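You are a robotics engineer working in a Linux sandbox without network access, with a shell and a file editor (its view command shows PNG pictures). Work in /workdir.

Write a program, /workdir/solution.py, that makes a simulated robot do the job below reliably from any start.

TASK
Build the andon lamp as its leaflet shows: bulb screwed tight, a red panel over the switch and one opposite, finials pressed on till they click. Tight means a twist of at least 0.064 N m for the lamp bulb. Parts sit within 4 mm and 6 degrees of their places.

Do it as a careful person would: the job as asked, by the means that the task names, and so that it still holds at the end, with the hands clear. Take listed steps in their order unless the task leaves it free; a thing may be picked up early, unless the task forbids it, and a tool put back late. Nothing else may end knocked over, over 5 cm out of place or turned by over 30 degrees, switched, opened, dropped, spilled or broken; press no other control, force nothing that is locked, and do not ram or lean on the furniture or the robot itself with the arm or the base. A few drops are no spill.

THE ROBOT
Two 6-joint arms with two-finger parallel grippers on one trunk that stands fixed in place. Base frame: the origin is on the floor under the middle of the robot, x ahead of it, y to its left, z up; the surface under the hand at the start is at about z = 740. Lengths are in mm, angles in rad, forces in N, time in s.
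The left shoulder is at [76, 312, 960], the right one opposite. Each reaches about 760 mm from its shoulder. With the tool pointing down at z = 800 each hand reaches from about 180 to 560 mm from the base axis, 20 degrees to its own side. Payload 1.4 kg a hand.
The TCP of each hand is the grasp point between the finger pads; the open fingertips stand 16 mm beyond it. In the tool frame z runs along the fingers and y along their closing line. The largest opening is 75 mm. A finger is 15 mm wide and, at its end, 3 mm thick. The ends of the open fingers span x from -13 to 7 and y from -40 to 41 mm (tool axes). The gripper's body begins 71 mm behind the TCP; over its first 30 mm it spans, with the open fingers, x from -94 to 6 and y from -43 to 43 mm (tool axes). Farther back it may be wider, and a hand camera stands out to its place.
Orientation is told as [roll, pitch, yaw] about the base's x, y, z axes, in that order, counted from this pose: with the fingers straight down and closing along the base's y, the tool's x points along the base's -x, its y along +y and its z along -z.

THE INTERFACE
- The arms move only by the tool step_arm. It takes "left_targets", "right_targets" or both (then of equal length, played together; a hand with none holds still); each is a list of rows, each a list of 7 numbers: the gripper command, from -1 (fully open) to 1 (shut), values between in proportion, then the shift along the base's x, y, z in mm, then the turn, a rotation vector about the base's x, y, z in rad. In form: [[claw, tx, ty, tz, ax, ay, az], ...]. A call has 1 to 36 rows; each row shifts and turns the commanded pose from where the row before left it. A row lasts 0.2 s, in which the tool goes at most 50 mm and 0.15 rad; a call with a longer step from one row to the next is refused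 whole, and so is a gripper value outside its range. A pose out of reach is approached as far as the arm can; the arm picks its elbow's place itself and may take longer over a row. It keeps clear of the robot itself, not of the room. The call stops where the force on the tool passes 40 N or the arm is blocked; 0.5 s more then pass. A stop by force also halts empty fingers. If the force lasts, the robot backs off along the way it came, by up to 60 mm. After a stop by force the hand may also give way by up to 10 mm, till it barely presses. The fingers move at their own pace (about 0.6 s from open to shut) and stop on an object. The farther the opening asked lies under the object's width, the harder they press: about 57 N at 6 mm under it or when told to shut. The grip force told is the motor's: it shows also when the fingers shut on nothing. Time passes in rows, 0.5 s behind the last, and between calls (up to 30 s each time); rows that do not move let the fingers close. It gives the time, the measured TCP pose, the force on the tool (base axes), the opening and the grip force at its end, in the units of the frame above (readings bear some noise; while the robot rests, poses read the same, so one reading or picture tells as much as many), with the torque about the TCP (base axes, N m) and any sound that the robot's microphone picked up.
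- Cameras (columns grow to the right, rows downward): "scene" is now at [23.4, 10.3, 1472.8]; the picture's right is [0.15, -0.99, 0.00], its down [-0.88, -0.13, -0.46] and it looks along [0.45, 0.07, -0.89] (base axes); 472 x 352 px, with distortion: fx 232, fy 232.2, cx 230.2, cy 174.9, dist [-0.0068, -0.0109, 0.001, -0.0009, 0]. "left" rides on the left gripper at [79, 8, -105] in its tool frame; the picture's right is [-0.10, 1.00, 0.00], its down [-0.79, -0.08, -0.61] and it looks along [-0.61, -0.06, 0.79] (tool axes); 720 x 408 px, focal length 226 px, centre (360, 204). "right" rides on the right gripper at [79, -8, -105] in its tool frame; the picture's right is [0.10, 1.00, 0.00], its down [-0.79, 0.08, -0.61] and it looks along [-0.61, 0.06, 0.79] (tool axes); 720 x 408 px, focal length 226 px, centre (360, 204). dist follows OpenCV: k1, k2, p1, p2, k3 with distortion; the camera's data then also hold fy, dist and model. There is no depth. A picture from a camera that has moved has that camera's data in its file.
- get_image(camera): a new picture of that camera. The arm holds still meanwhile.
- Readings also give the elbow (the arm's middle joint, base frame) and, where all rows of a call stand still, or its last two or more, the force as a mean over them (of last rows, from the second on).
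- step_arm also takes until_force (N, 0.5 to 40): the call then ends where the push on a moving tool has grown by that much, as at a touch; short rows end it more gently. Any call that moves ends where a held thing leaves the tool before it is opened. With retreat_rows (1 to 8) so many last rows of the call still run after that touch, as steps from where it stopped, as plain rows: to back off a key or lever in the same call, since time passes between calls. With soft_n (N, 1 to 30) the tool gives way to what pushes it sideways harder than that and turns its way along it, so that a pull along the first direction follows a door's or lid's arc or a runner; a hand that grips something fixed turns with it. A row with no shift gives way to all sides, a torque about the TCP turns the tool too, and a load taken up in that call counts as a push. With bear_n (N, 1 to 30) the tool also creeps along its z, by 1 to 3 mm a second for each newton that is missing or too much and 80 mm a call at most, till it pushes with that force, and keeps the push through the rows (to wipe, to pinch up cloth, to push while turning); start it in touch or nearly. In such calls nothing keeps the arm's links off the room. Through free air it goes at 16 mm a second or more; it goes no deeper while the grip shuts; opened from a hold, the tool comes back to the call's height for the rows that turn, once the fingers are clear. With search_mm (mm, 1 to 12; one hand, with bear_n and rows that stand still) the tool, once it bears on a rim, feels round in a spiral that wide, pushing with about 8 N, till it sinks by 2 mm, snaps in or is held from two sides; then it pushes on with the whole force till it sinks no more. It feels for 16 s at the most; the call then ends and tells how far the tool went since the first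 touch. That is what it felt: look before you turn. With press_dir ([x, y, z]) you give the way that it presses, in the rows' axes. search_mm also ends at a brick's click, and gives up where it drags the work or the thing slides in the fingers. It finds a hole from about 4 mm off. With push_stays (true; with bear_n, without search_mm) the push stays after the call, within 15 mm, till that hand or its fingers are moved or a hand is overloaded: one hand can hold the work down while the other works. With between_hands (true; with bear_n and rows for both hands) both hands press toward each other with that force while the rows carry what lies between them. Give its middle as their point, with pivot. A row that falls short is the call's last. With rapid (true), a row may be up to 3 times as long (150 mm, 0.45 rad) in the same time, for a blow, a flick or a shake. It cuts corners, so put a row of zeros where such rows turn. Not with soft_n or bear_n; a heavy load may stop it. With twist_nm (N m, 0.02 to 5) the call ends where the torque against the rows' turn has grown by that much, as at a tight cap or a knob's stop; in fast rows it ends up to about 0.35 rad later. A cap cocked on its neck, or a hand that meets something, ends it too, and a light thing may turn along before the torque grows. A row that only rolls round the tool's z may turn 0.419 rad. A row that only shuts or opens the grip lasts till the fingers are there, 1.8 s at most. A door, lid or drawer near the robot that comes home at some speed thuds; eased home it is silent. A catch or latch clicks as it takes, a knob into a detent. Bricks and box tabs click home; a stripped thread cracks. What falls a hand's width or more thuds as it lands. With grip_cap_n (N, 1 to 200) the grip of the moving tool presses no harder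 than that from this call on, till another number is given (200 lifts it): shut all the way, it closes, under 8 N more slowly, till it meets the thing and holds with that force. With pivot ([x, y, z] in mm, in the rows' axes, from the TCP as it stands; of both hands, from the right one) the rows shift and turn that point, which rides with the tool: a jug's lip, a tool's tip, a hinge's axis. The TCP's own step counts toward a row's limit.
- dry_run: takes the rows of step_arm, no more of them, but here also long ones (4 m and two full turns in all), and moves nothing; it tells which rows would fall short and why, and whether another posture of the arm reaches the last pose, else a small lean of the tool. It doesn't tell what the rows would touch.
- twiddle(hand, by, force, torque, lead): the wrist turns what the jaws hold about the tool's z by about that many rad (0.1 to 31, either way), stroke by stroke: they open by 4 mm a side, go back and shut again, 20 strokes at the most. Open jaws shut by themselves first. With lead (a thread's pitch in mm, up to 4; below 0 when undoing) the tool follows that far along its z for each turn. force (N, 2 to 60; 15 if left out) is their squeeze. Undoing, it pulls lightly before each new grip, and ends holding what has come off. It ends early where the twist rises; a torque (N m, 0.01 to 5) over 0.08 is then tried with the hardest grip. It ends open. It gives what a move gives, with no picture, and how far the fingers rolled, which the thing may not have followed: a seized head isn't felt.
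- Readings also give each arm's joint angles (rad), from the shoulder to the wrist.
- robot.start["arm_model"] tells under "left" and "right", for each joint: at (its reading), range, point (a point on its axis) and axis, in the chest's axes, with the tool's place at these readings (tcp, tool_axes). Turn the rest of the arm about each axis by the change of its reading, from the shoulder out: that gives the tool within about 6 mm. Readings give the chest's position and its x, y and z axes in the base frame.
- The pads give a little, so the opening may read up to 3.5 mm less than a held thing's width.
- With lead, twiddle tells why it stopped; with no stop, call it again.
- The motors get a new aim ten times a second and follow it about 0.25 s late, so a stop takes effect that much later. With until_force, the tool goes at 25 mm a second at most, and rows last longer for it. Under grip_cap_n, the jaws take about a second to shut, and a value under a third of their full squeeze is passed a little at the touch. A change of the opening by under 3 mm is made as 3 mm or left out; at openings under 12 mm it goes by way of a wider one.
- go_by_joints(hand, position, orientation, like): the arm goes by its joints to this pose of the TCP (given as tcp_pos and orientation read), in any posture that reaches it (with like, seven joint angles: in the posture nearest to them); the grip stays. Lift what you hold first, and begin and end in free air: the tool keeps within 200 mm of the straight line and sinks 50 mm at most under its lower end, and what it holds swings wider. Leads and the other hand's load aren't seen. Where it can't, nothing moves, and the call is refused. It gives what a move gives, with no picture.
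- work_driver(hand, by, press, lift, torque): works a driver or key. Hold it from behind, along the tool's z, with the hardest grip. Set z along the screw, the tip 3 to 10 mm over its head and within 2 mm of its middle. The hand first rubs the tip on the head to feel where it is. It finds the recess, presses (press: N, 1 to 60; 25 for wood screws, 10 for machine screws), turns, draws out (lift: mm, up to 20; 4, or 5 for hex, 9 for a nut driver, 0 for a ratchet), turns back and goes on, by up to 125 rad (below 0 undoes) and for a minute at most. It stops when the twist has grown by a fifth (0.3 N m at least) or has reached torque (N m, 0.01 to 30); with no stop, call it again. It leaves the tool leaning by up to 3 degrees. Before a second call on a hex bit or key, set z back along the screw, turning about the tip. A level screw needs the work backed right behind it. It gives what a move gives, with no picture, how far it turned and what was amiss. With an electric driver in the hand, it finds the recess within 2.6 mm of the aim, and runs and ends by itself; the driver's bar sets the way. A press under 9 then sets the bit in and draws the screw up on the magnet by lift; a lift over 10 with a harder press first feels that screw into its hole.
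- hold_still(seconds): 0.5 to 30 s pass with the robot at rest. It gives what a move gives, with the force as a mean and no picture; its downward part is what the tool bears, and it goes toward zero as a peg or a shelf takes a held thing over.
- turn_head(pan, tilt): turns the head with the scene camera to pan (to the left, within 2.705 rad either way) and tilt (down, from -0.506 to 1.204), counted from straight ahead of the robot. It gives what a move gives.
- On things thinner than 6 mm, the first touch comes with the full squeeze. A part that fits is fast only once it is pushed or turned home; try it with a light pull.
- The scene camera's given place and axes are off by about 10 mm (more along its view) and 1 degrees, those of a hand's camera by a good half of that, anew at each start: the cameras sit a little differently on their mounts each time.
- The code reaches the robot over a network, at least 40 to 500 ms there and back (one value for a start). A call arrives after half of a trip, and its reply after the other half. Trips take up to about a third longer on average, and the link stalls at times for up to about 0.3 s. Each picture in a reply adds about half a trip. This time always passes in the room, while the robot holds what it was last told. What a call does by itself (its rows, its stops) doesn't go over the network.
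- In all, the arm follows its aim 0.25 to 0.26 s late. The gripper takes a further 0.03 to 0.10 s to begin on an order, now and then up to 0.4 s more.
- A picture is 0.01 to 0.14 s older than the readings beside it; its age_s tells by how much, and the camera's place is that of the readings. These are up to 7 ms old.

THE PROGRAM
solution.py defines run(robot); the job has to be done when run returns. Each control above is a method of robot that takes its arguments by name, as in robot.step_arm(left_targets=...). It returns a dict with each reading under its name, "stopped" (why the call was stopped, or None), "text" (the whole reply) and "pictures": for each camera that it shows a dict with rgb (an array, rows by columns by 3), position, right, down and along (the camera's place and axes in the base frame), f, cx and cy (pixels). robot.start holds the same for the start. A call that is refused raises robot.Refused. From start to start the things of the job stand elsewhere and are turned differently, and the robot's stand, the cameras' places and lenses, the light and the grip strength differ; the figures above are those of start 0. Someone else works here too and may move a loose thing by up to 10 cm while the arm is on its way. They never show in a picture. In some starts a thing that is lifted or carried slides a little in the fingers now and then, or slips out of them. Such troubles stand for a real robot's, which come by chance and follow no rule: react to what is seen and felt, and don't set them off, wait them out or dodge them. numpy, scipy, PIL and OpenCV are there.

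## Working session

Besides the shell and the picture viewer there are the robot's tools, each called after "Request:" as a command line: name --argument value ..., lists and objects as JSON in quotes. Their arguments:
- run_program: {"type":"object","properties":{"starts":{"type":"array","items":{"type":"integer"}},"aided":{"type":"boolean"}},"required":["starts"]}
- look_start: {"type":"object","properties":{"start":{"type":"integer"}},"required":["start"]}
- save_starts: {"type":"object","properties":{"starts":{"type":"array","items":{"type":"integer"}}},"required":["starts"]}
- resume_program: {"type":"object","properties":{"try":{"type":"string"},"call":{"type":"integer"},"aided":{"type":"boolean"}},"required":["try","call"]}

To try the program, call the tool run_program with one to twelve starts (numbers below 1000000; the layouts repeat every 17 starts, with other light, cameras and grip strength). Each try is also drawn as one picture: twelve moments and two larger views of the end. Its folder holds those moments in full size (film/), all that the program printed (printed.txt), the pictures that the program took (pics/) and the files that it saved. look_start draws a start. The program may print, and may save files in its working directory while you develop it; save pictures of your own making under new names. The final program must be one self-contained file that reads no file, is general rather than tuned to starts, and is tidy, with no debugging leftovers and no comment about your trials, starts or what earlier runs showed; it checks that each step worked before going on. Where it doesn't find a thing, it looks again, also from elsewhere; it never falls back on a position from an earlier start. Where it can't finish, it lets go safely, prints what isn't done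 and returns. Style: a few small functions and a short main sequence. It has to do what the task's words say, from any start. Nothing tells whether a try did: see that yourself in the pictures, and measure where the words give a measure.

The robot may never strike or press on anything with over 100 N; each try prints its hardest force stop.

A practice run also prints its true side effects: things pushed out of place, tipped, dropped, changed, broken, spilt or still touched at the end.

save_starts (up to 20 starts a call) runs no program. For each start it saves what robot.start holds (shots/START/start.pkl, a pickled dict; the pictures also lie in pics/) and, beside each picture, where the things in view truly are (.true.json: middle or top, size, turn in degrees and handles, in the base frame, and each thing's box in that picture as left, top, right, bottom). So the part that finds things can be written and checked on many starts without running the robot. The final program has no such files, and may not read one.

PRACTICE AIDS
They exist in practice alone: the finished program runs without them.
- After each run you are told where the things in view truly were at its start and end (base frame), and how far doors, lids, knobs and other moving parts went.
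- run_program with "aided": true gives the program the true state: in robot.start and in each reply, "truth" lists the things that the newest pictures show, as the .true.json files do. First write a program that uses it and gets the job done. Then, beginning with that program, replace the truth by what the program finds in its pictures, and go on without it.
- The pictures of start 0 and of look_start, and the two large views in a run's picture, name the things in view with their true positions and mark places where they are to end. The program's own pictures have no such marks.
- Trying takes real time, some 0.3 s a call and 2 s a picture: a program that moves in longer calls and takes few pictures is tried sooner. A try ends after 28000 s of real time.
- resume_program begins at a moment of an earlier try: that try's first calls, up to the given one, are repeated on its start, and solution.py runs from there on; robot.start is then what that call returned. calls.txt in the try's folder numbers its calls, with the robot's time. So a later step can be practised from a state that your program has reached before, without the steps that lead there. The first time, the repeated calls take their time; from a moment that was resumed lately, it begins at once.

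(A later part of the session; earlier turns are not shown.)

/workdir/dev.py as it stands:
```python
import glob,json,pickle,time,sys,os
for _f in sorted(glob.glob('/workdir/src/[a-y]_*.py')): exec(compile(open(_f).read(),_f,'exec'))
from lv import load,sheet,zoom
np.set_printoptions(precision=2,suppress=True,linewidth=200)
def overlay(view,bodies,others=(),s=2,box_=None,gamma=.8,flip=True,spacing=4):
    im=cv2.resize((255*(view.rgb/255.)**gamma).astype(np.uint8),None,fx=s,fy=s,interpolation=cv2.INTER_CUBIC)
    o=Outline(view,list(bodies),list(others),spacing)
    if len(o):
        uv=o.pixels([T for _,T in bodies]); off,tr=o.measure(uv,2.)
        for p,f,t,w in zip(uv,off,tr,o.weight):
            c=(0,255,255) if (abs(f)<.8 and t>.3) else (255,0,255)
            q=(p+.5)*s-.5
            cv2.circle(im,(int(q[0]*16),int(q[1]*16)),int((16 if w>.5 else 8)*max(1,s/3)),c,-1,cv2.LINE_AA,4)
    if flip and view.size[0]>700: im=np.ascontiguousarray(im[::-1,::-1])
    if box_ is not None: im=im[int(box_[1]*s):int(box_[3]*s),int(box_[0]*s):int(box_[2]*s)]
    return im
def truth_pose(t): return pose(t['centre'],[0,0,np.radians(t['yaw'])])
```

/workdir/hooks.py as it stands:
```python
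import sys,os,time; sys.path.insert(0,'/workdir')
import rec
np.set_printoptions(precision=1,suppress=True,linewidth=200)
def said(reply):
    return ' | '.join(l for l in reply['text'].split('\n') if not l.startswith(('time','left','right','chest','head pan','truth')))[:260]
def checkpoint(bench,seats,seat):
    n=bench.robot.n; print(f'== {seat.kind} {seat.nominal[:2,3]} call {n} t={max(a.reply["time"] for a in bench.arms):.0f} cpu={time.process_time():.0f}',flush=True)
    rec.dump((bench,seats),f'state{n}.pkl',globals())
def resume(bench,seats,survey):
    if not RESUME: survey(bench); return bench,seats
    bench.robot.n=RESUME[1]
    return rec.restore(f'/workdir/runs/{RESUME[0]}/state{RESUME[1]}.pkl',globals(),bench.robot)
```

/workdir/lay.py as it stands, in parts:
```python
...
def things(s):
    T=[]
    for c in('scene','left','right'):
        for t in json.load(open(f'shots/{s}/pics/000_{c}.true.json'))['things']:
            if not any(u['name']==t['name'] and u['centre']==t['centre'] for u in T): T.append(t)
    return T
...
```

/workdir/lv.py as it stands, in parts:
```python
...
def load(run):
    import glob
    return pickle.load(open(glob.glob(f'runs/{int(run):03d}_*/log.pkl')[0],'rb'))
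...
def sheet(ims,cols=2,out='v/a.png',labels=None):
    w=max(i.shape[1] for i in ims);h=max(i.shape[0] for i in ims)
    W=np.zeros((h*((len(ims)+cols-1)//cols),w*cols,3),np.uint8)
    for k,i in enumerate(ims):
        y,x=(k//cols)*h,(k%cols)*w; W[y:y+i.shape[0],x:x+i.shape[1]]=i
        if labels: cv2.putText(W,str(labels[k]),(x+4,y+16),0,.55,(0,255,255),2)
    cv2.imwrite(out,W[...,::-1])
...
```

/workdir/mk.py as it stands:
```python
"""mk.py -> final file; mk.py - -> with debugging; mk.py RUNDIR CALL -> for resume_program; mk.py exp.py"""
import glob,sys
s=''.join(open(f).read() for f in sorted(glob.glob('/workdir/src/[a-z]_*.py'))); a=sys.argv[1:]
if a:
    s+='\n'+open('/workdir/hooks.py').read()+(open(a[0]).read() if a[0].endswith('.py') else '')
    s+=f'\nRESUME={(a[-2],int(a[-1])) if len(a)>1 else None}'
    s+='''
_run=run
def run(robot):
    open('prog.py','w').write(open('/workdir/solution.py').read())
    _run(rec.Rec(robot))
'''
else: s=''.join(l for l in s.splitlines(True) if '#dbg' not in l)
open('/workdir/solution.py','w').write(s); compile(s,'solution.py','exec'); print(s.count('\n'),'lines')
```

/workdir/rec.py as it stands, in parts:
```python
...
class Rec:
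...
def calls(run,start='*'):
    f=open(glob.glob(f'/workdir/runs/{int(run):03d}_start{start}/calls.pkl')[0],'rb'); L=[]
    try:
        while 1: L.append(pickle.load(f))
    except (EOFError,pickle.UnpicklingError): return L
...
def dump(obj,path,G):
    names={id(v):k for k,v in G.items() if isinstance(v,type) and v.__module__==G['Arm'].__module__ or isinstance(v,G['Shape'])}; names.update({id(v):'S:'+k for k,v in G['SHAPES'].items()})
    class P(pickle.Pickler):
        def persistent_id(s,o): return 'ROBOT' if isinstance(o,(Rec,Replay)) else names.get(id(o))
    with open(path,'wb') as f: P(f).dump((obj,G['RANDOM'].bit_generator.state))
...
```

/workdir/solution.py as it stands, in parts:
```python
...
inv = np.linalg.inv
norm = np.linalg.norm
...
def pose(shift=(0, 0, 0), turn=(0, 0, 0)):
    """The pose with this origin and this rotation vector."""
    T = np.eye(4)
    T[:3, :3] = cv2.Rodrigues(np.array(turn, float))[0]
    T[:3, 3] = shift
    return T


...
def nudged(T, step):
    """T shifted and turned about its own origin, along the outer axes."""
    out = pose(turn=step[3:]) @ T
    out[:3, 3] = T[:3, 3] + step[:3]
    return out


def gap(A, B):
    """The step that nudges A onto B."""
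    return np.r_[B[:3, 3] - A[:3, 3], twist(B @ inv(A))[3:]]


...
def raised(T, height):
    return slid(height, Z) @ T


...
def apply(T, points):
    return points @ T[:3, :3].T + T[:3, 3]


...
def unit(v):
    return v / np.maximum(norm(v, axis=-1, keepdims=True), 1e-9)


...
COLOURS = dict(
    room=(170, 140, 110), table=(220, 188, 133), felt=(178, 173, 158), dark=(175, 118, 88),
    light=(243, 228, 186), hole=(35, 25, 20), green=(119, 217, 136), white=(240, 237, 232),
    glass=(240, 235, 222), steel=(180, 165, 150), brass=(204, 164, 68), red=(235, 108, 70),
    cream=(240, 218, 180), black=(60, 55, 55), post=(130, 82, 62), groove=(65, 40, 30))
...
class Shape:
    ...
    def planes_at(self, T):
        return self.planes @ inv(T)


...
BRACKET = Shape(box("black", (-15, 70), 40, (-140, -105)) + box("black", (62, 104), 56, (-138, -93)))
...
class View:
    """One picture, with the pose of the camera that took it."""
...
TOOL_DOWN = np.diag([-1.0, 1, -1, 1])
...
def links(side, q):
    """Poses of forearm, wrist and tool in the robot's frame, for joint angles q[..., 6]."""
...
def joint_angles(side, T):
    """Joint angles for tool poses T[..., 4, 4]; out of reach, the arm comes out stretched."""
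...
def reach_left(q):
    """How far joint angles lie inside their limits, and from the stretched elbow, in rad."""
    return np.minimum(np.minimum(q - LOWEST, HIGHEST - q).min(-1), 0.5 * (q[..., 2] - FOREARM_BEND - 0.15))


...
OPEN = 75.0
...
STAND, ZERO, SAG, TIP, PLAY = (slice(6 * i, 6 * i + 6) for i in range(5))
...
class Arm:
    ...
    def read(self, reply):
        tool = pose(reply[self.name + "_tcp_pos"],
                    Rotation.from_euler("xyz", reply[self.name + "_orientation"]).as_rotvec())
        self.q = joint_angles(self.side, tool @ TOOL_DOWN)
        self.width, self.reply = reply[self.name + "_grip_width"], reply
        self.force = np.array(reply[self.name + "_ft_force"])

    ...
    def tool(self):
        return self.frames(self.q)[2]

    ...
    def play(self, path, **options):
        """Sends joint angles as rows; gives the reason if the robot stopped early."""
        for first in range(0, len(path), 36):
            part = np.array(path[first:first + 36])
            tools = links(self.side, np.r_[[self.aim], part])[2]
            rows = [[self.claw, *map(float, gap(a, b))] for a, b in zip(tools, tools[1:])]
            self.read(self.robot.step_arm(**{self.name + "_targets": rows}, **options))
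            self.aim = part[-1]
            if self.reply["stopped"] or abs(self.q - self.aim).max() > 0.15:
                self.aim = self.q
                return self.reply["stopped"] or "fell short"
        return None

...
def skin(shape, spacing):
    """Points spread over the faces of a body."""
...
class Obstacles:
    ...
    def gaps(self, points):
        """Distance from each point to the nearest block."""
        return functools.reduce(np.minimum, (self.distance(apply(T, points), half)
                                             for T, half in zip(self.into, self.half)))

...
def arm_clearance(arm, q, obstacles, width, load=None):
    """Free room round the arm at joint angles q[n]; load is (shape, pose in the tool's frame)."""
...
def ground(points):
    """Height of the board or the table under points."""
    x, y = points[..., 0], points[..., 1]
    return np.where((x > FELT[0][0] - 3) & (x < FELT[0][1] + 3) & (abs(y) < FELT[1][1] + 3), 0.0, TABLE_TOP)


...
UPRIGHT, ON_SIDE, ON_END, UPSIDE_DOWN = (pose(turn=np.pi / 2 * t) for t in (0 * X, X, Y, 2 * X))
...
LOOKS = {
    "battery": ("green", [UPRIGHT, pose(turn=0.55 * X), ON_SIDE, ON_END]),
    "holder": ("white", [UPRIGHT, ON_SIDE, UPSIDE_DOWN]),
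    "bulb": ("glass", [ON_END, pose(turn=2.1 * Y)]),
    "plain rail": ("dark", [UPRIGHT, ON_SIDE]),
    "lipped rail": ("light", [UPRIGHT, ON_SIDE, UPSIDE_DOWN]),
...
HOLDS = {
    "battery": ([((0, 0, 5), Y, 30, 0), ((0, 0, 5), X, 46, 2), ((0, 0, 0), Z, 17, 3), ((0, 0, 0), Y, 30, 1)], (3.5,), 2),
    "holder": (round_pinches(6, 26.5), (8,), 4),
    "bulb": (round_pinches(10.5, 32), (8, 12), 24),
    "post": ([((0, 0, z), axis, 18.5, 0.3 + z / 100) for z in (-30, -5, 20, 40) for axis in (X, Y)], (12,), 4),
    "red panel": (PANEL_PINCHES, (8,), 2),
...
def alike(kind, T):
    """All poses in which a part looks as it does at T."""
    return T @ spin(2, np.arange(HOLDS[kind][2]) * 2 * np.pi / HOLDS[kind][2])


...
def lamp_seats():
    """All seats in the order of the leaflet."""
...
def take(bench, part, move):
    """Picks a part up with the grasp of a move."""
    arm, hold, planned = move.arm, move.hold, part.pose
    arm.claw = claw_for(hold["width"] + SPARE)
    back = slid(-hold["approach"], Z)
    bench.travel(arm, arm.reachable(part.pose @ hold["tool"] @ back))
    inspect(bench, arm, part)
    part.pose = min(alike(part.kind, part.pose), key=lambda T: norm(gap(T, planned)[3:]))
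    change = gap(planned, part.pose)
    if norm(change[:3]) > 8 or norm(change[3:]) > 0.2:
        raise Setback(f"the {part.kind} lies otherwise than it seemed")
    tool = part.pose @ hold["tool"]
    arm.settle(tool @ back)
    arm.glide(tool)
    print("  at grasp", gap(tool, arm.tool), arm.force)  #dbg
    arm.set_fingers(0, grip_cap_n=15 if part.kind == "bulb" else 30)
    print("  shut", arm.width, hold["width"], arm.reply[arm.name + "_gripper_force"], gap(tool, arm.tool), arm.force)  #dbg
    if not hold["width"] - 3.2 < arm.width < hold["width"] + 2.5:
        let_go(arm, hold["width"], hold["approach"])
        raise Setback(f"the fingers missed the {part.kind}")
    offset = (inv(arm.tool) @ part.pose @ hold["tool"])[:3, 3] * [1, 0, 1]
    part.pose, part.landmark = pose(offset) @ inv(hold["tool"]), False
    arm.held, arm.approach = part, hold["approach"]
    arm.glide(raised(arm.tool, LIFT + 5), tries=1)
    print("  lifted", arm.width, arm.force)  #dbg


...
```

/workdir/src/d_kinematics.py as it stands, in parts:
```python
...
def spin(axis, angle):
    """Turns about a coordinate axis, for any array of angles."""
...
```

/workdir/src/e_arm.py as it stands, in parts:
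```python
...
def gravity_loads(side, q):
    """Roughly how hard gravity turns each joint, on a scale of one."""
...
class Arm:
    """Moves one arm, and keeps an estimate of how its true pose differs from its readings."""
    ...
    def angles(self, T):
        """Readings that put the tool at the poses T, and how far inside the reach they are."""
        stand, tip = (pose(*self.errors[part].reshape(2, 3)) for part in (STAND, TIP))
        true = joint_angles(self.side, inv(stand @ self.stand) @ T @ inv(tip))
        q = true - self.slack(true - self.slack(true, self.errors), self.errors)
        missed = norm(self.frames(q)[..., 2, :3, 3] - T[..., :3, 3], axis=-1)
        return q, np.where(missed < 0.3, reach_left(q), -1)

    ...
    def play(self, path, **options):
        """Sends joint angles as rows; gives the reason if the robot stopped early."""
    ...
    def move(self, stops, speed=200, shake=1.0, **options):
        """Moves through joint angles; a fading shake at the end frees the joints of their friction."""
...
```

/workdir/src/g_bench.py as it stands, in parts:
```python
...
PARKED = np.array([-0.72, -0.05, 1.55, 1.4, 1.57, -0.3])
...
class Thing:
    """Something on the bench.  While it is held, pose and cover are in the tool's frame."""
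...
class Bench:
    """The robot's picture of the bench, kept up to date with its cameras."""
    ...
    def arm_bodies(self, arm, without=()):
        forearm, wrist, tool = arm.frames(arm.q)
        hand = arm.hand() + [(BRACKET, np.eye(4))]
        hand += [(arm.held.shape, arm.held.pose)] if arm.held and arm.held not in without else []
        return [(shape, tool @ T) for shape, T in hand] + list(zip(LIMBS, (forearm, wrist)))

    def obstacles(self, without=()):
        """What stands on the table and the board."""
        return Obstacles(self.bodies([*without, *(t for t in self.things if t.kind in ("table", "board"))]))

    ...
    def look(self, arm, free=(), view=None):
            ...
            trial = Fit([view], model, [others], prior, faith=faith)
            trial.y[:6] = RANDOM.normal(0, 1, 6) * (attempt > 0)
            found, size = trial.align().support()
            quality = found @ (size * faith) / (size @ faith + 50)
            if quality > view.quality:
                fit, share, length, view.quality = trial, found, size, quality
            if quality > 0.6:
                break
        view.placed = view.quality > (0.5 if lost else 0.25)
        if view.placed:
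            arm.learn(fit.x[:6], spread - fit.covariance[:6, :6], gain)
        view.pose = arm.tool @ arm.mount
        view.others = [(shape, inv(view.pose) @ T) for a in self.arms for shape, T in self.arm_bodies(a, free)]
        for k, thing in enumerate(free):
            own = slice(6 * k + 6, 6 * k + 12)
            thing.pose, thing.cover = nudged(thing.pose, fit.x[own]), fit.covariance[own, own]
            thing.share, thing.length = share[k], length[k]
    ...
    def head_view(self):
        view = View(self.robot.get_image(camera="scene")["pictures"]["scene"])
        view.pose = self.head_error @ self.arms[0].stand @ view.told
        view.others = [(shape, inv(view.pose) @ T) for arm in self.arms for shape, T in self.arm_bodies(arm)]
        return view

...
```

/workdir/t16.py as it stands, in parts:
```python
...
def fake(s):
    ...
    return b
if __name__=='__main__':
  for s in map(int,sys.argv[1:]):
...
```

Request:
run_program --starts '[15,11]' --aided true

```text
start 15: the program crashed; ended at 31 s after 12 calls; force stops 0; side effects: none; picture: runs/010_start15/film.png
truly, at the start (base frame, mm): battery pack middle [337.0, -113.0, 759.0], turned -64.0 degrees; bulb holder middle [242.0, -82.0, 766.0], turned -60.0 degrees; lamp post middle [515.0, -70.0, 839.0], turned -90.0 degrees; red lamp panel middle [283.0, 270.0, 813.0], turned -90.0 degrees; plain rail middle [390.0, 375.0, 756.0], turned 0.0 degrees; lamp post middle [515.0, -130.0, 839.0], turned -90.0 degrees; cream lamp panel middle [353.0, 270.0, 813.0], turned -90.0 degrees; plain rail middle [390.0, 420.0, 756.0], turned 0.0 degrees; lamp post middle [515.0, -190.0, 839.0], turned -90.0 degrees; red lamp panel middle [423.0, 270.0, 813.0], turned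 -90.0 degrees; lipped rail middle [509.0, 482.0, 762.0], turned 89.0 degrees; lamp post middle [515.0, -250.0, 839.0], turned -90.0 degrees; cream lamp panel middle [493.0, 270.0, 813.0], turned -90.0 degrees; lipped rail middle [388.0, 608.0, 751.0], turned -66.0 degrees; lamp bulb middle [255.0, -203.0, 767.0], turned -61.0 degrees; brass finial middle [265.0, 106.0, 760.0], turned 139.0 degrees
truly, at the end (base frame, mm): battery pack middle [337.0, -113.0, 759.0], turned -64.0 degrees; bulb holder middle [242.0, -82.0, 766.0], turned -60.0 degrees; lamp post middle [515.0, -70.0, 839.0], turned -90.0 degrees; red lamp panel middle [283.0, 270.0, 813.0], turned -90.0 degrees; plain rail middle [390.0, 375.0, 756.0], turned 0.0 degrees; lamp post middle [515.0, -130.0, 839.0], turned -90.0 degrees; cream lamp panel middle [353.0, 270.0, 813.0], turned -90.0 degrees; plain rail middle [390.0, 420.0, 756.0], turned 0.0 degrees; lamp post middle [515.0, -190.0, 839.0], turned -90.0 degrees; red lamp panel middle [423.0, 270.0, 813.0], turned -90.0 degrees; lipped rail middle [509.0, 482.0, 762.0], turned 89.0 degrees; lamp post middle [515.0, -250.0, 839.0], turned -90.0 degrees; cream lamp panel middle [493.0, 270.0, 813.0], turned -90.0 degrees; lipped rail middle [388.0, 608.0, 751.0], turned -66.0 degrees; lamp bulb middle [255.0, -203.0, 767.0], turned -61.0 degrees; brass finial middle [265.0, 106.0, 760.0], turned 139.0 degrees
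Traceback (most recent call last):
  File "solution.py", line 1703, in run
    _run(rec.Rec(robot))
    ~~~~^^^^^^^^^^^^^^^^
  File "solution.py", line 1670, in run
    bench, seats = resume(bench, seats, survey)  #dbg
                   ~~~~~~^^^^^^^^^^^^^^^^^^^^^^
  File "solution.py", line 1695, in resume
    if not RESUME: survey(bench); return bench,seats
                   ~~~~~~^^^^^^^
  File "solution.py", line 1498, in survey
    look_round(bench, views, 0 * X, 700, 3)
    ~~~~~~~~~~^^^^^^^^^^^^^^^^^^^^^^^^^^^^^
  File "solution.py", line 1477, in look_round
    views += [study(bench, view)] * view.placed
             ~~~~~~~~~~~~~~~~~~~~~^~~~~~~~~~~~~
TypeError: can't multiply sequence by non-int of type 'numpy.bool'

start 11: the program crashed; ended at 33 s after 12 calls; force stops 0; side effects: none; picture: runs/010_start11/film.png
truly, at the start (base frame, mm): battery pack middle [271.0, -151.0, 759.0], turned 92.0 degrees; bulb holder middle [405.0, -161.0, 766.0], turned -37.0 degrees; lamp post middle [515.0, -120.0, 839.0], turned -90.0 degrees; red lamp panel middle [283.0, 220.0, 813.0], turned -90.0 degrees; plain rail middle [390.0, 325.0, 756.0], turned 0.0 degrees; lamp post middle [515.0, -180.0, 839.0], turned -90.0 degrees; cream lamp panel middle [353.0, 220.0, 813.0], turned -90.0 degrees; plain rail middle [461.0, 563.0, 745.0], turned -18.0 degrees; lamp post middle [515.0, -240.0, 839.0], turned -90.0 degrees; red lamp panel middle [423.0, 220.0, 813.0], turned -90.0 degrees; lipped rail middle [360.0, 380.0, 762.0], turned 174.0 degrees; lamp post middle [515.0, -300.0, 839.0], turned -90.0 degrees; cream lamp panel middle [493.0, 220.0, 813.0], turned -90.0 degrees; lipped rail middle [390.0, 460.0, 762.0], turned 0.0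 degrees; lamp bulb middle [459.0, -338.0, 767.0], turned 66.0 degrees; brass finial middle [263.0, 38.0, 760.0], turned -116.0 degrees
truly, at the end (base frame, mm): battery pack middle [271.0, -151.0, 759.0], turned 92.0 degrees; bulb holder middle [405.0, -161.0, 766.0], turned -37.0 degrees; lamp post middle [515.0, -120.0, 839.0], turned -90.0 degrees; red lamp panel middle [283.0, 220.0, 813.0], turned -90.0 degrees; plain rail middle [390.0, 325.0, 756.0], turned 0.0 degrees; lamp post middle [515.0, -180.0, 839.0], turned -90.0 degrees; cream lamp panel middle [353.0, 220.0, 813.0], turned -90.0 degrees; plain rail middle [461.0, 563.0, 745.0], turned -18.0 degrees; lamp post middle [515.0, -240.0, 839.0], turned -90.0 degrees; red lamp panel middle [423.0, 220.0, 813.0], turned -90.0 degrees; lipped rail middle [360.0, 380.0, 762.0], turned 174.0 degrees; lamp post middle [515.0, -300.0, 839.0], turned -90.0 degrees; cream lamp panel middle [493.0, 220.0, 813.0], turned -90.0 degrees; lipped rail middle [390.0, 460.0, 762.0], turned 0.0 degrees; lamp bulb middle [459.0, -338.0, 767.0], turned 66.0 degrees; brass finial middle [263.0, 38.0, 760.0], turned -116.0 degrees
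Traceback (most recent call last):
  File "solution.py", line 1703, in run
    _run(rec.Rec(robot))
    ~~~~^^^^^^^^^^^^^^^^
  File "solution.py", line 1670, in run
    bench, seats = resume(bench, seats, survey)  #dbg
                   ~~~~~~^^^^^^^^^^^^^^^^^^^^^^
  File "solution.py", line 1695, in resume
    if not RESUME: survey(bench); return bench,seats
                   ~~~~~~^^^^^^^
  File "solution.py", line 1498, in survey
    look_round(bench, views, 0 * X, 700, 3)
    ~~~~~~~~~~^^^^^^^^^^^^^^^^^^^^^^^^^^^^^
  File "solution.py", line 1477, in look_round
    views += [study(bench, view)] * view.placed
             ~~~~~~~~~~~~~~~~~~~~~^~~~~~~~~~~~~
TypeError: can't multiply sequence by non-int of type 'numpy.bool'
```

```bash
cd /workdir && python - <<'E'
def sub(f,a,b,c=1):
    s=open(f).read(); assert a in s,(f,a); open(f,'w').write(s.replace(a,b,c))
sub('src/g_bench.py','view.placed = view.quality > (0.5 if lost else 0.25)','view.placed = bool(view.quality > (0.5 if lost else 0.25))')
E
cat > toy.py <<'E'
"""offline kinematic stand-in: python toy.py START [drop=N] [move=N]"""
import runpy,os,sys,types,pickle,json,time
os.chdir('/workdir'); import t16,lay; from dev import *
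def render(cam,f,c,size,bodies):
    W,H=size; Zb=np.full((H,W),1e4,np.float32); im=np.zeros((H,W,3),np.float32)+COLOURS['room']; cols=np.array(list(COLOURS.values()),np.float32); up=inv(cam)[:3,2]
    light=unit(up+.35*inv(cam)[:3,0]+.2*inv(cam)[:3,1])
    for sh,T in bodies:
        T=inv(cam)@T
        for pl,co,m in zip(sh.planes_at(T).astype(np.float32),apply(T,sh.corners),sh.material):
            if (co[:,2]<1).all(): continue
            uv=c+f*co[:,:2]/np.maximum(co[:,2:],1); lo,hi=(uv.min(0),uv.max(0)+2) if (co[:,2]>1).all() else (np.zeros(2),np.array(size))
            x0,y0=np.clip(lo,0,size).astype(int); x1,y1=np.clip(hi,0,size).astype(int)
            if x1<=x0 or y1<=y0: continue
            pl=np.unique(pl,axis=0); u=((np.arange(x0,x1)-c[0])/f).astype(np.float32)[None,None]; v=((np.arange(y0,y1)-c[1])/f).astype(np.float32)[None,:,None]
            sl=pl[:,0,None,None]*u+pl[:,1,None,None]*v+pl[:,2,None,None]+np.float32(1e-9); r=-pl[:,3,None,None]/sl; e=np.where(sl<0,r,-1e9); near=e.max(0)
            hit=(near<np.where(sl>0,r,1e9).min(0))&(near>1)&(near<Zb[y0:y1,x0:x1])
            if hit.any(): Zb[y0:y1,x0:x1][hit]=near[hit]; im[y0:y1,x0:x1][hit]=cols[m]*np.exp(.35*(pl[e[:,hit].argmax(0),:3]@light-1))[:,None]
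    return (cv2.GaussianBlur(im,(0,0),.7)+np.random.normal(0,1.5,im.shape)).clip(0,255).astype(np.uint8)
class Toy:
    class Refused(Exception): pass
    def __init__(s,n,opt):
        s.b=t16.fake(n); s.st=pickle.load(open(f'shots/{n}/start.pkl','rb')); s.t=0; s.opt=opt; s.rng=np.random.default_rng(n); s.picks=0; s.turned=0
        while sum(t.kind=='finial' for t in s.b.things)<4:
            p=np.r_[s.rng.uniform(-190,60),s.rng.uniform(-200,90),9.1]
            if s.b.obstacles().gaps(p[None])[0]>40: s.b.things.append(Thing('finial',pose(p)))
        for a in s.b.arms: a.read(s.st); a.errors[ZERO][3:]=s.rng.normal(0,.03,3); a.cmd=links(a.side,a.q)[2]
        s.seats=lamp_seats(); s.start={**s.reply(),'pictures':{c:s.pic(c) for c in('left','right','scene')}}
    def reply(s,stopped=None,text=''):
        r=dict(stopped=stopped,text=text,time=s.t)
        for a in s.b.arms:
            T=links(a.side,a.q)[2]; r.update({a.name+'_tcp_pos':T[:3,3],a.name+'_orientation':Rotation.from_matrix((T@TOOL_DOWN)[:3,:3]).as_euler('xyz'),a.name+'_grip_width':a.width,a.name+'_ft_force':[0,0,0],a.name+'_torque':[0,0,0],a.name+'_gripper_force':0})
        return r
    def pic(s,c):
        bodies=s.b.bodies()+[x for a in s.b.arms for x in s.b.arm_bodies(a) if x[0] is not BRACKET or a.name!=c]; p=dict(s.st['pictures'][c]); p.pop('dist',0); a=s.b.arms[c=='right']
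        if c=='scene': told=View(p).told; cam=a.stand@told
        else: cam=a.tool@a.mount; told=links(a.side,a.q)[2]@a.mount; p.update(right=told[:3,0],down=told[:3,1],along=told[:3,2],position=told[:3,3])
        p['rgb']=render(cam,p['f'],np.array([p['cx'],p['cy']])-.5,p['rgb'].shape[1::-1],bodies); return p
    def get_image(s,camera): return {**s.reply(),'pictures':{camera:s.pic(camera)}}
    def turn_head(s,**k): return s.reply()
    def twiddle(s,**k): return s.reply(text='the twist rose')
    def rest(s,t):
        for seat in s.seats:
            for G in alike(t.kind,seat.nominal) if seat.kind==t.kind else []:
                g=gap(G,t.pose)
                if norm(g[:2])<3 and norm(g[3:])<.15 and g[2]<seat.entry: t.pose=G; print('   TOY seated',t.kind,g[:3]); return
        R=max(LOOKS[t.kind][1],key=lambda R:abs(R[2,:3]@t.pose[2,:3])) if t.kind not in('bulb','post') else None
        if t.kind in('bulb','post') or t.kind=='finial' and t.pose[2,2]<.8: T=pose(turn=np.arctan2(t.pose[1,2],t.pose[0,2])*Z)@ON_END
        else:
            k=abs(t.pose[2,:3]).argmax(); d=t.pose[:3,k]*np.sign(t.pose[2,k]); T=pose(turn=unit(np.cross(d,Z))*np.arccos(d[2].clip(-1,1)))@t.pose
        h=t.pose[2,3]; T[:3,3]=t.pose[:3,3]; t.pose=raised(T,ground(T[:3,3])-apply(T,t.shape.points)[:,2].min()); print('   TOY put down',t.kind,t.pose[:3,3],'fell %.0f'%(h-t.pose[2,3]))
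    def step_arm(s,**k):
        a=s.b.arms['right_targets' in k]; rows=k[a.name+'_targets']; s.t+=.2*len(rows)+.9; assert 0<len(rows)<=36; worst=9
        for r in rows:
            assert norm(r[1:4])<=50 and norm(r[4:])<=.15,r
            a.cmd=nudged(a.cmd,np.array(r[1:])); a.q=joint_angles(a.side,a.cmd); w=OPEN*(1-r[0])/2
            if reach_left(a.q)<-.07: print('   TOY out of reach',a.q)
            if a.held and w>a.width+1: t=a.held; t.pose=a.tool@t.pose; a.held=None; s.rest(t)
            if not a.held:
                if w<1<a.width:
                    for t in s.b.things:
                        if t.kind in HOLDS and norm((t.pose-a.tool)[:3,3])<120:
                            x,y,z=apply(inv(a.tool)@t.pose,skin(t.shape,3)).T; m=(abs(x)<7)&(z<16)&(z>-5)&(abs(y)<a.width/2)
                            if m.sum()>3: a.held=t; t.pose=pose(-Y*(y[m].max()+y[m].min())/2)@inv(a.tool)@t.pose; w=np.ptp(y[m])-1; s.picks+=1; s.since=0; break
                a.width=w
            if not a.held: worst=min(worst,arm_clearance(a,a.q[None],s.b.obstacles(),a.width+2)[0]) if len(rows)<8 or r is rows[-1] else worst
        if worst<-2.5: print('   TOY hand overlaps by %.1f'%worst)
        if a.held:
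            s.since+=1
            if s.picks==s.opt.get('drop') and s.since==3: t=a.held; t.pose=pose([-120,-60*a.side,50])@pose(turn=[0,0,1]); a.held=None; a.width=0; s.rest(t); return s.reply('the thing left the tool')
            if a.held.kind=='finial' and abs((a.tool@a.held.pose)[2,3]-s.seats[-1].nominal[2,3])<2: return s.reply(text='click')
        return s.reply()
if __name__=='__main__':
    n=int(sys.argv[1]); r=Toy(n,{a.split('=')[0]:int(a.split('=')[1]) for a in sys.argv[2:]}); d=f'/tmp/toy{n}'; os.makedirs(d,exist_ok=True); os.chdir(d)
    G=runpy.run_path('/workdir/solution.py'); G['run'](r)
    print('TOY END',sum(any(t.kind==s.kind and norm((t.pose-s.nominal)[:3,3])<1 for t in r.b.things) for s in r.seats),'of 19','t=%.0f'%r.t)
E
python mk.py - && time python toy.py 15 2>&1 | cut -c1-170 | head -48
```

```text
1703 lines
  found battery [-103. -213.    8.] 0 True 0.79
  found holder [-198. -182.   16.] 0 True 0.65
  found plain rail [-50. 320.   6.] 0 True 0.63
  found plain rail [-50. 275.   6.] 0 True 0.68
  found lipped rail [ 69. 382.  11.] 0 True 0.53
  found lipped rail [-52. 508.   0.] 0 True 0.51
  found finial [ -47. -158.    9.] 0 True 0.63
  found finial [ -93. -133.    9.] 0 True 0.59
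  found finial [-175.    6.    9.] 0 True 0.57
  found finial [-185.   58.    9.] 0 True 0.58
  found bulb [-185. -303.   16.] 0 True 0.37
== battery [0. 0.] call 37 t=90 cpu=60
  left 5.0 [-103.  -212.9    8.5] [8. 8.]
  seen 0.7 0.75 0 True [ 0.  -0.   0.1  0.   0.   0. ]
  at grasp [-0.  0. -0.  0. -0.  0.] [0 0 0]
  shut 29.00676437260056 30.0 0 [-0.  0. -0.  0. -0.  0.] [0 0 0]
  lifted 29.00676437260056 [0 0 0]
  over 0.8 0.87 [-0.   0.   0.   0.8 -0.4 -0.7] [ 0.   0.   0.1  0.7 -1.1 -0.6] [0. 0.]
  near [-0.   0.  10.7  0.   0.   0. ] 7.700000000000003 [0 0 0]
  in [-0.   0.   1.7  0.   0.   0. ] [0 0 0]
  down [-0.  0. -5.] [0 0 0] 
   TOY seated battery [-0.  -0.   4.4]
   TOY hand overlaps by -3.5
  check 0.78 0.0 0 [0. 0. 0. 0. 0. 0.]
== holder [0. 0.] call 53 t=122 cpu=64
  left 1.2 [-198.1 -182.    15.6] [0. 0.]
  seen 0.66 0.59 0 True [ 0.1 -0.1 -0.1  0.   0.  -1.6]
  at grasp [-0.  0. -0.  0. -0. -0.] [0 0 0]
  shut 25.771695499254896 26.5 0 [-0.  0. -0.  0. -0. -0.] [0 0 0]
  lifted 25.771695499254896 [0 0 0]
  over 0.82 0.89 [ 0.  -0.  -0.1 -0.2 -1.3  2. ] [ 0.  -0.   0.   0.8  1.   1.9] [0. 0.]
  near [-0.   0.   8.6  0.   0.  -0. ] 5.600000000000001 [0 0 0]
  in [-0.   0.  -0.4  0.   0.  -0. ] [0 0 0]
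  down [-0.  0. -5.] [0 0 0] 
   TOY seated holder [-0. -0. -5.]
  check 0.77 0.76 378 [ 0.1 -0.1 -0.3 -0.6  1.3 -1.8]
== bulb [0. 0.] call 68 t=147 cpu=72
  right 2.8 [-185.1 -303.3   16.2] [50. 40.]
  seen 0.75 0.27 0 True [ 0.3 -0.1 -0.   0.   0.   0. ]
  at grasp [-0.  0. -0. -0. -0. -0.] [0 0 0]
  shut 31.365158605975267 32.0 0 [-0.  0. -0. -0. -0. -0.] [0 0 0]
  lifted 31.365158605975267 [0 0 0]
  over 0.73 0.61 [ 0.2 -0.1  0.2  0.3 -2.8 -0.2] [ 0.1  0.   0.5  0.5  2.5 -0. ] [0. 0.]
  near [-0. -0. 17. -0.  0.  0.] 14.0 [0 0 0]
  in [-0. -0.  8. -0.  0.  0.] [0 0 0]
  down [-0. -0. -5.] [0 0 0] 
   TOY seated bulb [ 0.2  0.  -5.1]
  check 0.73 0.44 255 [ 0.1 -0.  -0.1 -1.1  2.3 -0.3]
real	1m40.961s
user	1m42.400s
sys	0m2.858s
```

Request:
run_program --starts '[15,11]' --aided true

```text
start 15: the program crashed; ended at 274 s after 84 calls; force stops 0; side effects: none; picture: runs/011_start15/film.png
truly, at the start (base frame, mm): battery pack middle [337.0, -113.0, 759.0], turned -64.0 degrees; bulb holder middle [242.0, -82.0, 766.0], turned -60.0 degrees; lamp post middle [515.0, -70.0, 839.0], turned -90.0 degrees; red lamp panel middle [283.0, 270.0, 813.0], turned -90.0 degrees; plain rail middle [390.0, 375.0, 756.0], turned 0.0 degrees; lamp post middle [515.0, -130.0, 839.0], turned -90.0 degrees; cream lamp panel middle [353.0, 270.0, 813.0], turned -90.0 degrees; plain rail middle [390.0, 420.0, 756.0], turned 0.0 degrees; lamp post middle [515.0, -190.0, 839.0], turned -90.0 degrees; red lamp panel middle [423.0, 270.0, 813.0], turned -90.0 degrees; lipped rail middle [509.0, 482.0, 762.0], turned 89.0 degrees; lamp post middle [515.0, -250.0, 839.0], turned -90.0 degrees; cream lamp panel middle [493.0, 270.0, 813.0], turned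 -90.0 degrees; lipped rail middle [388.0, 608.0, 751.0], turned -66.0 degrees; lamp bulb middle [255.0, -203.0, 767.0], turned -61.0 degrees; brass finial middle [265.0, 106.0, 760.0], turned 139.0 degrees
truly, at the end (base frame, mm): battery pack middle [440.0, 100.0, 771.0], turned -90.0 degrees; bulb holder middle [242.0, -82.0, 766.0], turned -60.0 degrees; lamp post middle [515.0, -70.0, 839.0], turned -90.0 degrees; red lamp panel middle [283.0, 270.0, 813.0], turned -90.0 degrees; plain rail middle [390.0, 375.0, 756.0], turned 0.0 degrees; lamp post middle [515.0, -130.0, 839.0], turned -90.0 degrees; cream lamp panel middle [353.0, 270.0, 813.0], turned -90.0 degrees; plain rail middle [390.0, 420.0, 756.0], turned 0.0 degrees; lamp post middle [515.0, -190.0, 839.0], turned -90.0 degrees; red lamp panel middle [423.0, 270.0, 813.0], turned -90.0 degrees; lipped rail middle [509.0, 482.0, 762.0], turned 89.0 degrees; lamp post middle [515.0, -250.0, 839.0], turned -90.0 degrees; cream lamp panel middle [493.0, 270.0, 813.0], turned -90.0 degrees; lipped rail middle [388.0, 608.0, 751.0], turned -66.0 degrees; lamp bulb middle [259.0, -204.0, 767.0], turned -9.0 degrees; brass finial middle [469.0, -85.0, 760.0], turned 88.0 degrees
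.   0.  -0. ]
  at grasp [ 0.1  0.  -4.7 -0.  -0.  -0. ] [ 2.8 -3.2  0.5]
  shut 29.4 30.0 29.2 [ 0.3 -0.1 -5.2 -0.  -0.  -0. ] [-2.4  3.1 -0.1]
  lifted 29.4 [ 3.4 -4.4 -2.9]
  over 0.64 0.63 [-0.9  0.  -0.8  0.5 -0.7  0.1] [  3.1  -1.4   7.9  -9.3 -17.6  -4.5] [0. 0.]
  over 0.65 0.59 [-0.   0.   0.   0.7  0.4 -1.2] [ 0.4 -0.   1.2 -0.9 -2.2 -2. ] [0. 0.]
  near [ 1.  -0.7 14.2 -4.1 -7.6  1.5] 7.700000000000003 [0.6 0.1 0.2]
  in [ 0.8 -0.   4.9 -4.1 -6.6  2.3] [0.2 0.  2.3]
  search [ -0.4  -2.    4.2  -4.  -22.4   1.6] [-0.9 -0.3 10. ] None the left tool went since the first touch: [0.1, -0.3, 0.3]
  down [-0.2 -1.9  3.7] [ 0.4  0.  12.7] 
  over 0.62 0.81 [-0.   0.  -0.1  0.7 -2.7 -1.6] [-0.4  0.7 14.   6.9  3.5  0.7] [0. 0.]
  over 0.67 0.78 [ 0.1  0.  -0.2 -0.8  0.4 -0.3] [  7.7  -3.2  10.7 -12.7 -29.5  -3.7] [0. 0.]
  over 0.65 0.6 [-0.   0.   0.1 -0.2  0.7 -0.1] [  2.6  -0.6   3.9  -5.8 -12.1   1.8] [0. 0.]
  over 0.66 0.55 [-0.1  0.   0.2 -0.1  0.9 -0.7] [-1.8  2.1 -3.2  7.8  7.4  6.5] [0. 0.]
  near [-1.1  0.2 10.1  3.2  2.  -0.1] 7.700000000000003 [-0.3  0.4 -0.2]
  in [ 0.  -0.   4.8  1.2  2.1 -0.1] [-0.6  0.7  3. ]
  search [  0.3  -0.4   4.1 -14.9 -14.3  -2.3] [-3.2  1.1  9. ] None the left tool went since the first touch: [0.0, -0.7, 0.3]
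  down [ 0.3 -0.6  3.7] [-0.6  0.3 11.5] 
  over 0.62 0.81 [-0.   0.  -0.  -0.3 -2.1 -1.6] [ 0.3  0.1 14.1  4.6  2.2 -4.5] [0. 0.]
  near [-1.6  0.7  7.   2.3  6.6 -0.9] 7.700000000000003 [-1.7  0.  -1.4]
  in [0.1 1.5 6.4 3.2 1.7 1.8] [-2.7  0.9  0.2]
  search [  0.1  -1.1   4.6   5.6 -17.3  14.2] [-0.4  1.   8.7] None the left tool went since the first touch: [-0.1, -0.2, 0.2]
  down [ 0.3 -1.3  4.1] [ 0.9 -1.  13.6] 
  check 0.66 0.0 0 [0. 0. 0. 0. 0. 0.]
== holder [0. 0.] call 82 t=267 cpu=77
  left 1.2 [-197.9 -182.9   15.4] [0. 0.]
  setback: the holder is not where it was
Traceback (most recent call last):
  File "solution.py", line 1703, in run
    _run(rec.Rec(robot))
    ~~~~^^^^^^^^^^^^^^^^
  File "solution.py", line 1677, in run
    install(bench, seat)
    ~~~~~~~^^^^^^^^^^^^^
  File "solution.py", line 1649, in install
    move, part = min(moves, key=lambda pair: pair[0].cost)
                 ~~~^^^^^^^^^^^^^^^^^^^^^^^^^^^^^^^^^^^^^^
ValueError: min() iterable argument is empty

start 11: the program crashed; ended at 209 s after 52 calls; force stops 0; side effects: none; picture: runs/011_start11/film.png
truly, at the start (base frame, mm): battery pack middle [271.0, -151.0, 759.0], turned 92.0 degrees; bulb holder middle [405.0, -161.0, 766.0], turned -37.0 degrees; lamp post middle [515.0, -120.0, 839.0], turned -90.0 degrees; red lamp panel middle [283.0, 220.0, 813.0], turned -90.0 degrees; plain rail middle [390.0, 325.0, 756.0], turned 0.0 degrees; lamp post middle [515.0, -180.0, 839.0], turned -90.0 degrees; cream lamp panel middle [353.0, 220.0, 813.0], turned -90.0 degrees; plain rail middle [461.0, 563.0, 745.0], turned -18.0 degrees; lamp post middle [515.0, -240.0, 839.0], turned -90.0 degrees; red lamp panel middle [423.0, 220.0, 813.0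], turned -90.0 degrees; lipped rail middle [360.0, 380.0, 762.0], turned 174.0 degrees; lamp post middle [515.0, -300.0, 839.0], turned -90.0 degrees; cream lamp panel middle [493.0, 220.0, 813.0], turned -90.0 degrees; lipped rail middle [390.0, 460.0, 762.0], turned 0.0 degrees; lamp bulb middle [459.0, -338.0, 767.0], turned 66.0 degrees; brass finial middle [263.0, 38.0, 760.0], turned -116.0 degrees
truly, at the end (base frame, mm): battery pack middle [271.0, -151.0, 759.0], turned 92.0 degrees; bulb holder middle [405.0, -161.0, 766.0], turned -37.0 degrees; lamp post middle [515.0, -120.0, 839.0], turned -90.0 degrees; red lamp panel middle [283.0, 220.0, 813.0], turned -90.0 degrees; plain rail middle [390.0, 325.0, 756.0], turned 0.0 degrees; lamp post middle [515.0, -180.0, 839.0], turned -90.0 degrees; cream lamp panel middle [353.0, 220.0, 813.0], turned -90.0 degrees; plain rail middle [461.0, 563.0, 745.0], turned -18.0 degrees; lamp post middle [515.0, -240.0, 839.0], turned -90.0 degrees; red lamp panel middle [423.0, 220.0, 813.0], turned -90.0 degrees; lipped rail middle [360.0, 380.0, 762.0], turned 174.0 degrees; lamp post middle [515.0, -300.0, 839.0], turned -90.0 degrees; cream lamp panel middle [493.0, 220.0, 813.0], turned -90.0 degrees; lipped rail middle [390.0, 460.0, 762.0], turned 0.0 degrees; lamp bulb middle [459.0, -338.0, 767.0], turned 66.0 degrees; brass finial middle [209.0, 49.0, 748.0], turned -33.0 degrees
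  found battery [-169. -201.    9.] 0 True 0.46
  found holder [ -35. -210.   15.] 0 True 0.39
  found plain rail [-51. 275.   5.] 0 True 0.57
  found plain rail [ 20. 513.  -5.] 0 True 0.47
  found lipped rail [-80. 330.  10.] 0 True 0.66
  found lipped rail [-50. 410.  10.] 0 True 0.5
  found finial [-177.  -12.    9.] 0 True 0.58
  found finial [ -61. -332.    9.] 0 True 0.54
  found finial [-190.  128.    9.] 0 True 0.51
  found finial [-230.   -1.   -3.] 1 True 0.38
== battery [0. 0.] call 49 t=191 cpu=79
  left 5.0 [-168.8 -201.4    8.6] [8. 8.]
  setback: the battery is not where it was
Traceback (most recent call last):
  File "solution.py", line 1703, in run
    _run(rec.Rec(robot))
    ~~~~^^^^^^^^^^^^^^^^
  File "solution.py", line 1677, in run
    install(bench, seat)
    ~~~~~~~^^^^^^^^^^^^^
  File "solution.py", line 1649, in install
    move, part = min(moves, key=lambda pair: pair[0].cost)
                 ~~~^^^^^^^^^^^^^^^^^^^^^^^^^^^^^^^^^^^^^^
ValueError: min() iterable argument is empty
```

```bash
cd /workdir && cat >> hooks.py <<'E'
import builtins,traceback
LOG=open('log.txt','w')
def print(*a,**k): builtins.print(*([f'[{REC[0].n}]'] if REC else []),*a,file=LOG,flush=True)
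REC=[]
E
python - <<'E'
s=open('/workdir/mk.py').read()
s=s.replace("    _run(rec.Rec(robot))\n","    REC.append(rec.Rec(robot))\n    try: _run(REC[0])\n    except Exception: print(traceback.format_exc()); builtins.print('CRASH')\n")
open('/workdir/mk.py','w').write(s)
E
cat > t19.py <<'E'
from dat import *
np.set_printoptions(precision=0)
C=rec.calls(sys.argv[1],sys.argv[2]); name=sys.argv[3]; side=1 if name=='left' else -1
a=Arm(types.SimpleNamespace(start=C[0][2]),name); cmd=links(side,a.q)[2]; pc=pq=a.q
for i,(nm,k,r) in enumerate(C):
    if name+'_targets' not in k: continue
    for row in k[name+'_targets']: cmd=nudged(cmd,np.array(row[1:]))
    a.read(r); c=joint_angles(side,cmd)
    if int(sys.argv[4])<=i<=int(sys.argv[5]): print(i,len(k[name+'_targets']),'dc',(c-pc)*1e3,'dq',(a.q-pq)*1e3,'lag',(c-a.q)*1e3,'load',gravity_loads(side,a.q)[1:4]*100,*list(k)[1:2])
    pc,pq=c,a.q
E
python t19.py 11 15 left 0 72; head -14 runs/011_start15/printed.txt; ls runs/011_start15/pics | tail -3; ls runs/011_start11/pics | tail -3
```

```text
1 18 dc [-929. -181. -136.   89.    4. -511.] dq [-926. -178. -135.   88.    3. -512.] lag [-4. -3. -1.  1.  1.  0.] load [ 64. 107.  21.]
6 13 dc [1068.  190.   69. -218. -451.  191.] dq [1060.  172.   66. -210. -440.  184.] lag [ 4. 15.  1. -7. -9.  8.] load [ 77. 110.  17.]
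8 13 dc [-1072.  -193.   -70.   218.   452.  -191.] dq [-1059.  -163.   -59.   202.   437.  -177.] lag [ -9. -15.  -9.   9.   5.  -6.] load [ 64. 107.  20.]
18 12 dc [ 423.  156.  319. -134.   49. -734.] dq [ 408.  134.  299. -111.   44. -737.] lag [  6.   8.  11. -13.  10.  -3.] load [ 65.  94. -11.]
20 10 dc [-417.  761. -888. -131. -632. -630.] dq [-404.  758. -875. -137. -613. -629.] lag [-6. 11. -2. -7. -9. -4.] load [118. 109.  16.]
22 15 dc [1224. -861.  951.  -23.  980. -216.] dq [1215. -838.  948.  -26.  967. -207.] lag [  3. -13.   2.  -5.   5. -12.] load [ 66. 104.   8.]
24 9 dc [ 418.  823. -572.  -70.  287.   95.] dq [ 416.  799. -566.  -65.  282.   77.] lag [  5.  11.  -5. -10.  10.   6.] load [104.  90.  -7.]
26 24 dc [-1671.  -483.   542.   177.  -649.   440.] dq [-1661.  -457.   531.   156.  -633.   439.] lag [ -5. -15.   7.  10.  -7.   7.] load [ 70.  75. -32.]
28 12 dc [ 601.   43. -219. -493. -372.  431.] dq [ 594.   17. -201. -470. -368.  437.] lag [  3.  11. -11. -12. -10.   1.] load [ 95. 114.  31.]
30 12 dc [-578. -439. -133.  675.  337.  614.] dq [-571. -418. -129.  643.  314.  608.] lag [ -4. -10. -16.  19.  13.   7.] load [ 64. 108.  21.]
38 34 dc [1720. 1072. -623. -373.  -36.  193.] dq [1716. 1061. -633. -356.  -24.  198.] lag [ 0.  1. -6.  2.  1.  1.] load [123. 107.  14.]
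40 9 dc [ -7.  15. -31.  11.  -8. -11.] dq [ -6.  10. -35.  12.  -6. -14.] lag [-0.  7. -2.  1. -0.  4.] load [124. 108.  15.]
41 5 dc [  2.  79.  21. -92.  -1.   6.] dq [  1.  70.  18. -78.   0.   6.] lag [  0.  16.   1. -13.  -2.   3.] load [125. 106.  14.]
42 1 dc [  1.   8.   5. -15.  -1.  -1.] dq [  2.  15.  -3. -10.  -1.   0.] lag [ -1.   8.  10. -18.  -2.   2.] load [125. 106.  14.]
43 1 dc [-1. -8.  9. -5. -1. -1.] dq [ -1.  -2.  18. -20.   0.  -1.] lag [-1.  3.  1. -3. -3.  2.] load [125. 106.  14.]
44 1 dc [0. 0. 0. 0. 0. 0.] dq [-0. -1.  4. -5. -0. -0.] lag [-1.  4. -3.  2. -3.  3.] load [125. 106.  14.] grip_cap_n
45 5 dc [ -1. -40. -63. 103.  -0.  -1.] dq [ -1. -17. -39.  81.  -0.  -1.] lag [ -1. -20. -26.  24.  -3.   3.] load [125. 106.  12.]
46 21 dc [-462. -334.  610. -195.  -86. -914.] dq [-462. -341.  586. -170.  -89. -915.] lag [ -0. -13.  -2.  -1.   0.   3.] load [105.  95.   6.]
48 9 dc [ -1. -19.  -1.   1.   1.  -5.] dq [  0. -18.   1.  -2.   1.  -3.] lag [ -1. -14.  -5.   2.  -0.   1.] load [105.  97.   8.]
50 3 dc [ -0.  11.  14. -27.   0.  -2.] dq [ -0.   2.   2. -12.   1.  -1.] lag [ -1.  -5.   7. -13.  -1.   0.] load [105.  97.   9.]
51 3 dc [ -0.   9.  12. -15.  -1.  -1.] dq [  0.   0.  12. -15.  -1.   1.] lag [ -1.   4.   7. -13.  -2.  -2.] load [105.  97.   9.]
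52 5 dc [ -0.  24.  13. -27.  -0.  -2.] dq [ -1.  14.  15. -29.  -1.  -0.] lag [ -0.  14.   4. -12.  -2.  -3.] load [105.  95.   9.]
53 3 dc [0. 0. 0. 0. 0. 0.] dq [  9. -11.  23. -27.   9.   7.] lag [ -9.  25. -19.  15. -11. -10.] load [104.  96.  10.] bear_n
54 3 dc [  0.  17.  11. -27.   0.   0.] dq [-0.  1. -0. -1. -0. -0.] lag [ -8.  40.  -8. -11. -11. -10.] load [104.  96.  10.]
55 4 dc [ -7. -10. -52.  85.  -8.  -9.] dq [ -5.   4. -11.  13.  -2.  -4.] lag [-11.  26. -50.  61. -17. -14.] load [104.  96.  10.]
56 9 dc [ -1. -15. -11.  26.  -0.  -1.] dq [ -2.   8. -17.  21.  -9.  -6.] lag [-10.   3. -44.  66.  -8.  -9.] load [105.  95.   8.]
58 9 dc [  0. -18. -28.  52.   4.   1.] dq [  2.  -2. -11.  50.   0.   6.] lag [-12. -13. -61.  69.  -4. -14.] load [104.  94.   5.]
60 9 dc [ -1. -15. -21.   3.   3.  -5.] dq [ -1.  -9. -16.   6.   3.  -5.] lag [-12. -19. -66.  66.  -3. -13.] load [105.  96.   7.]
62 9 dc [-1. -8. -2. -3.  1.  0.] dq [ -2. -16.  -4.  -3.  -3.  -6.] lag [-11. -11. -64.  65.   1.  -7.] load [105.  98.   9.]
64 9 dc [-1.  5.  6. -1.  4.  5.] dq [-1. -0.  2.  1.  5.  7.] lag [-11.  -6. -60.  64.  -1.  -8.] load [105.  98.   9.]
65 4 dc [  1.  18.  20. -30.  -2.  -2.] dq [  2.   5.  12. -22.   1.  -2.] lag [-12.   7. -52.  55.  -3.  -8.] load [105.  97.   9.]
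66 3 dc [-1. 14.  6. -8. -2.  0.] dq [ 1. 16.  6. -7. -1.  1.] lag [-13.   5. -52.  54.  -5. -10.] load [105.  96.   8.]
67 4 dc [ -1.  13.  13. -29.  -2.  -1.] dq [ -2.  12.   2. -15.  -2.  -1.] lag [-13.   6. -42.  40.  -5. -10.] load [105.  95.   8.]
68 3 dc [0. 0. 0. 0. 0. 0.] dq [ -2. -18.  35. -39.  -6.  -3.] lag [-11.  24. -76.  78.   1.  -6.] load [104.  96.  10.] bear_n
69 3 dc [  0.  15.  13. -28.   0.   0.] dq [ 1. -0.  3. -4.  1.  1.] lag [-12.  40. -66.  54.  -0.  -7.] load [104.  96.  10.]
70 4 dc [  1.  -5. -58.  85.   5.   2.] dq [-1.  2. -7.  9. -0. -1.] lag [ -11.   33. -118.  130.    5.   -3.] load [104.  95.  10.]
71 9 dc [  1. -16. -10.  24.   1.   1.] dq [  1.  11. -21.  25.   5.   6.] lag [ -11.    6. -107.  129.    1.   -9.] load [105.  95.   8.]
  found battery [-103. -212.    9.] 0 True 0.41
  found bulb [-184. -303.   16.] 0 True 0.4
  found plain rail [-51. 319.   6.] 0 True 0.62
  found plain rail [-51. 274.   6.] 0 True 0.6
  found lipped rail [ 69. 381.  11.] 0 True 0.46
  found lipped rail [-53. 508.   0.] 0 True 0.34
  found finial [-175.    6.    9.] 0 True 0.55
  found finial [ 119. -115.    8.] 1 True 0.46
  found finial [  29. -185.    9.] 0 True 0.43
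  found finial [ 114. -440.    8.] 1 True 0.44
  found holder [-198. -183.   15.] 0 True 0.34
== battery [0. 0.] call 36 t=122 cpu=66
  left 5.0 [-103.3 -212.     8.6] [7. 8.]
  seen 0.75 0.27 0 False [ 0.4 -0.7 -0.2 -0.   0.  -0. ]
105_left.png
108_left.json
108_left.png
064_left.png
068_left.json
068_left.png
```

```bash
cd /workdir && cat > x2.py <<'E'
def run(robot):
    import pickle
    b=Bench(robot); log=[]
    fade=np.array([20,-17,14,-11,8,-5,2,0.]); fine=np.array([20,-18,16,-14,12,-10,7,-4,0.])
    D={'A':np.outer(fade,[.6,1,-1,1,1,1]),'B':np.outer(fade,[.6,1.7,-1.2,1.2,1,.9]),'C':np.outer(fine,[.65,2.2,-1.4,1.4,1.1,.9]),
       'D':np.outer(np.r_[np.repeat([17,-14,11,-8,5],2),0],[.5,1.3,-.9,1,.9,.7])}
    for arm in b.arms:
        arm.stand=np.eye(4)
        for p,t in (([330,arm.side*330,900],0),([540,arm.side*100,990],-.6)):
            q0,r=arm.angles(pose(p,[0,t,0])@spin(2,arm.side*.5)@TOOL_DOWN); arm.move([q0],shake=0)
            for k,S in D.items():
                for sg in ([1,1,1,1,1,1],[-1,-1,-1,-1,-1,-1],[1,-1,1,-1,1,-1],[-1,1,-1,1,-1,1]):
                    d=np.array(sg)*.035
                    arm.play([q0-d*.5,q0-d,q0-d,q0-d,q0-d*.7,q0-d*.3,q0]+list(q0+S/1000)); log.append((arm.name,t,k,sg,q0,arm.q))
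                arm.play(list(q0+S[:2 if k=='D' else 1]/1000)+[q0]); log.append((arm.name,t,k,None,log[-1][5],arm.q))
        arm.move([PARKED],shake=0)
    pickle.dump(log,open('log.pkl','wb'))
E
python mk.py x2.py; python - <<'E'
import cv2,sys
sys.path.insert(0,'/workdir')
from lv import sheet
sheet([cv2.imread(f)[::-1,::-1,::-1] for f in('/workdir/runs/011_start15/pics/108_left.png','/workdir/runs/011_start11/pics/068_left.png')],1)
E
```

```text
1726 lines
```

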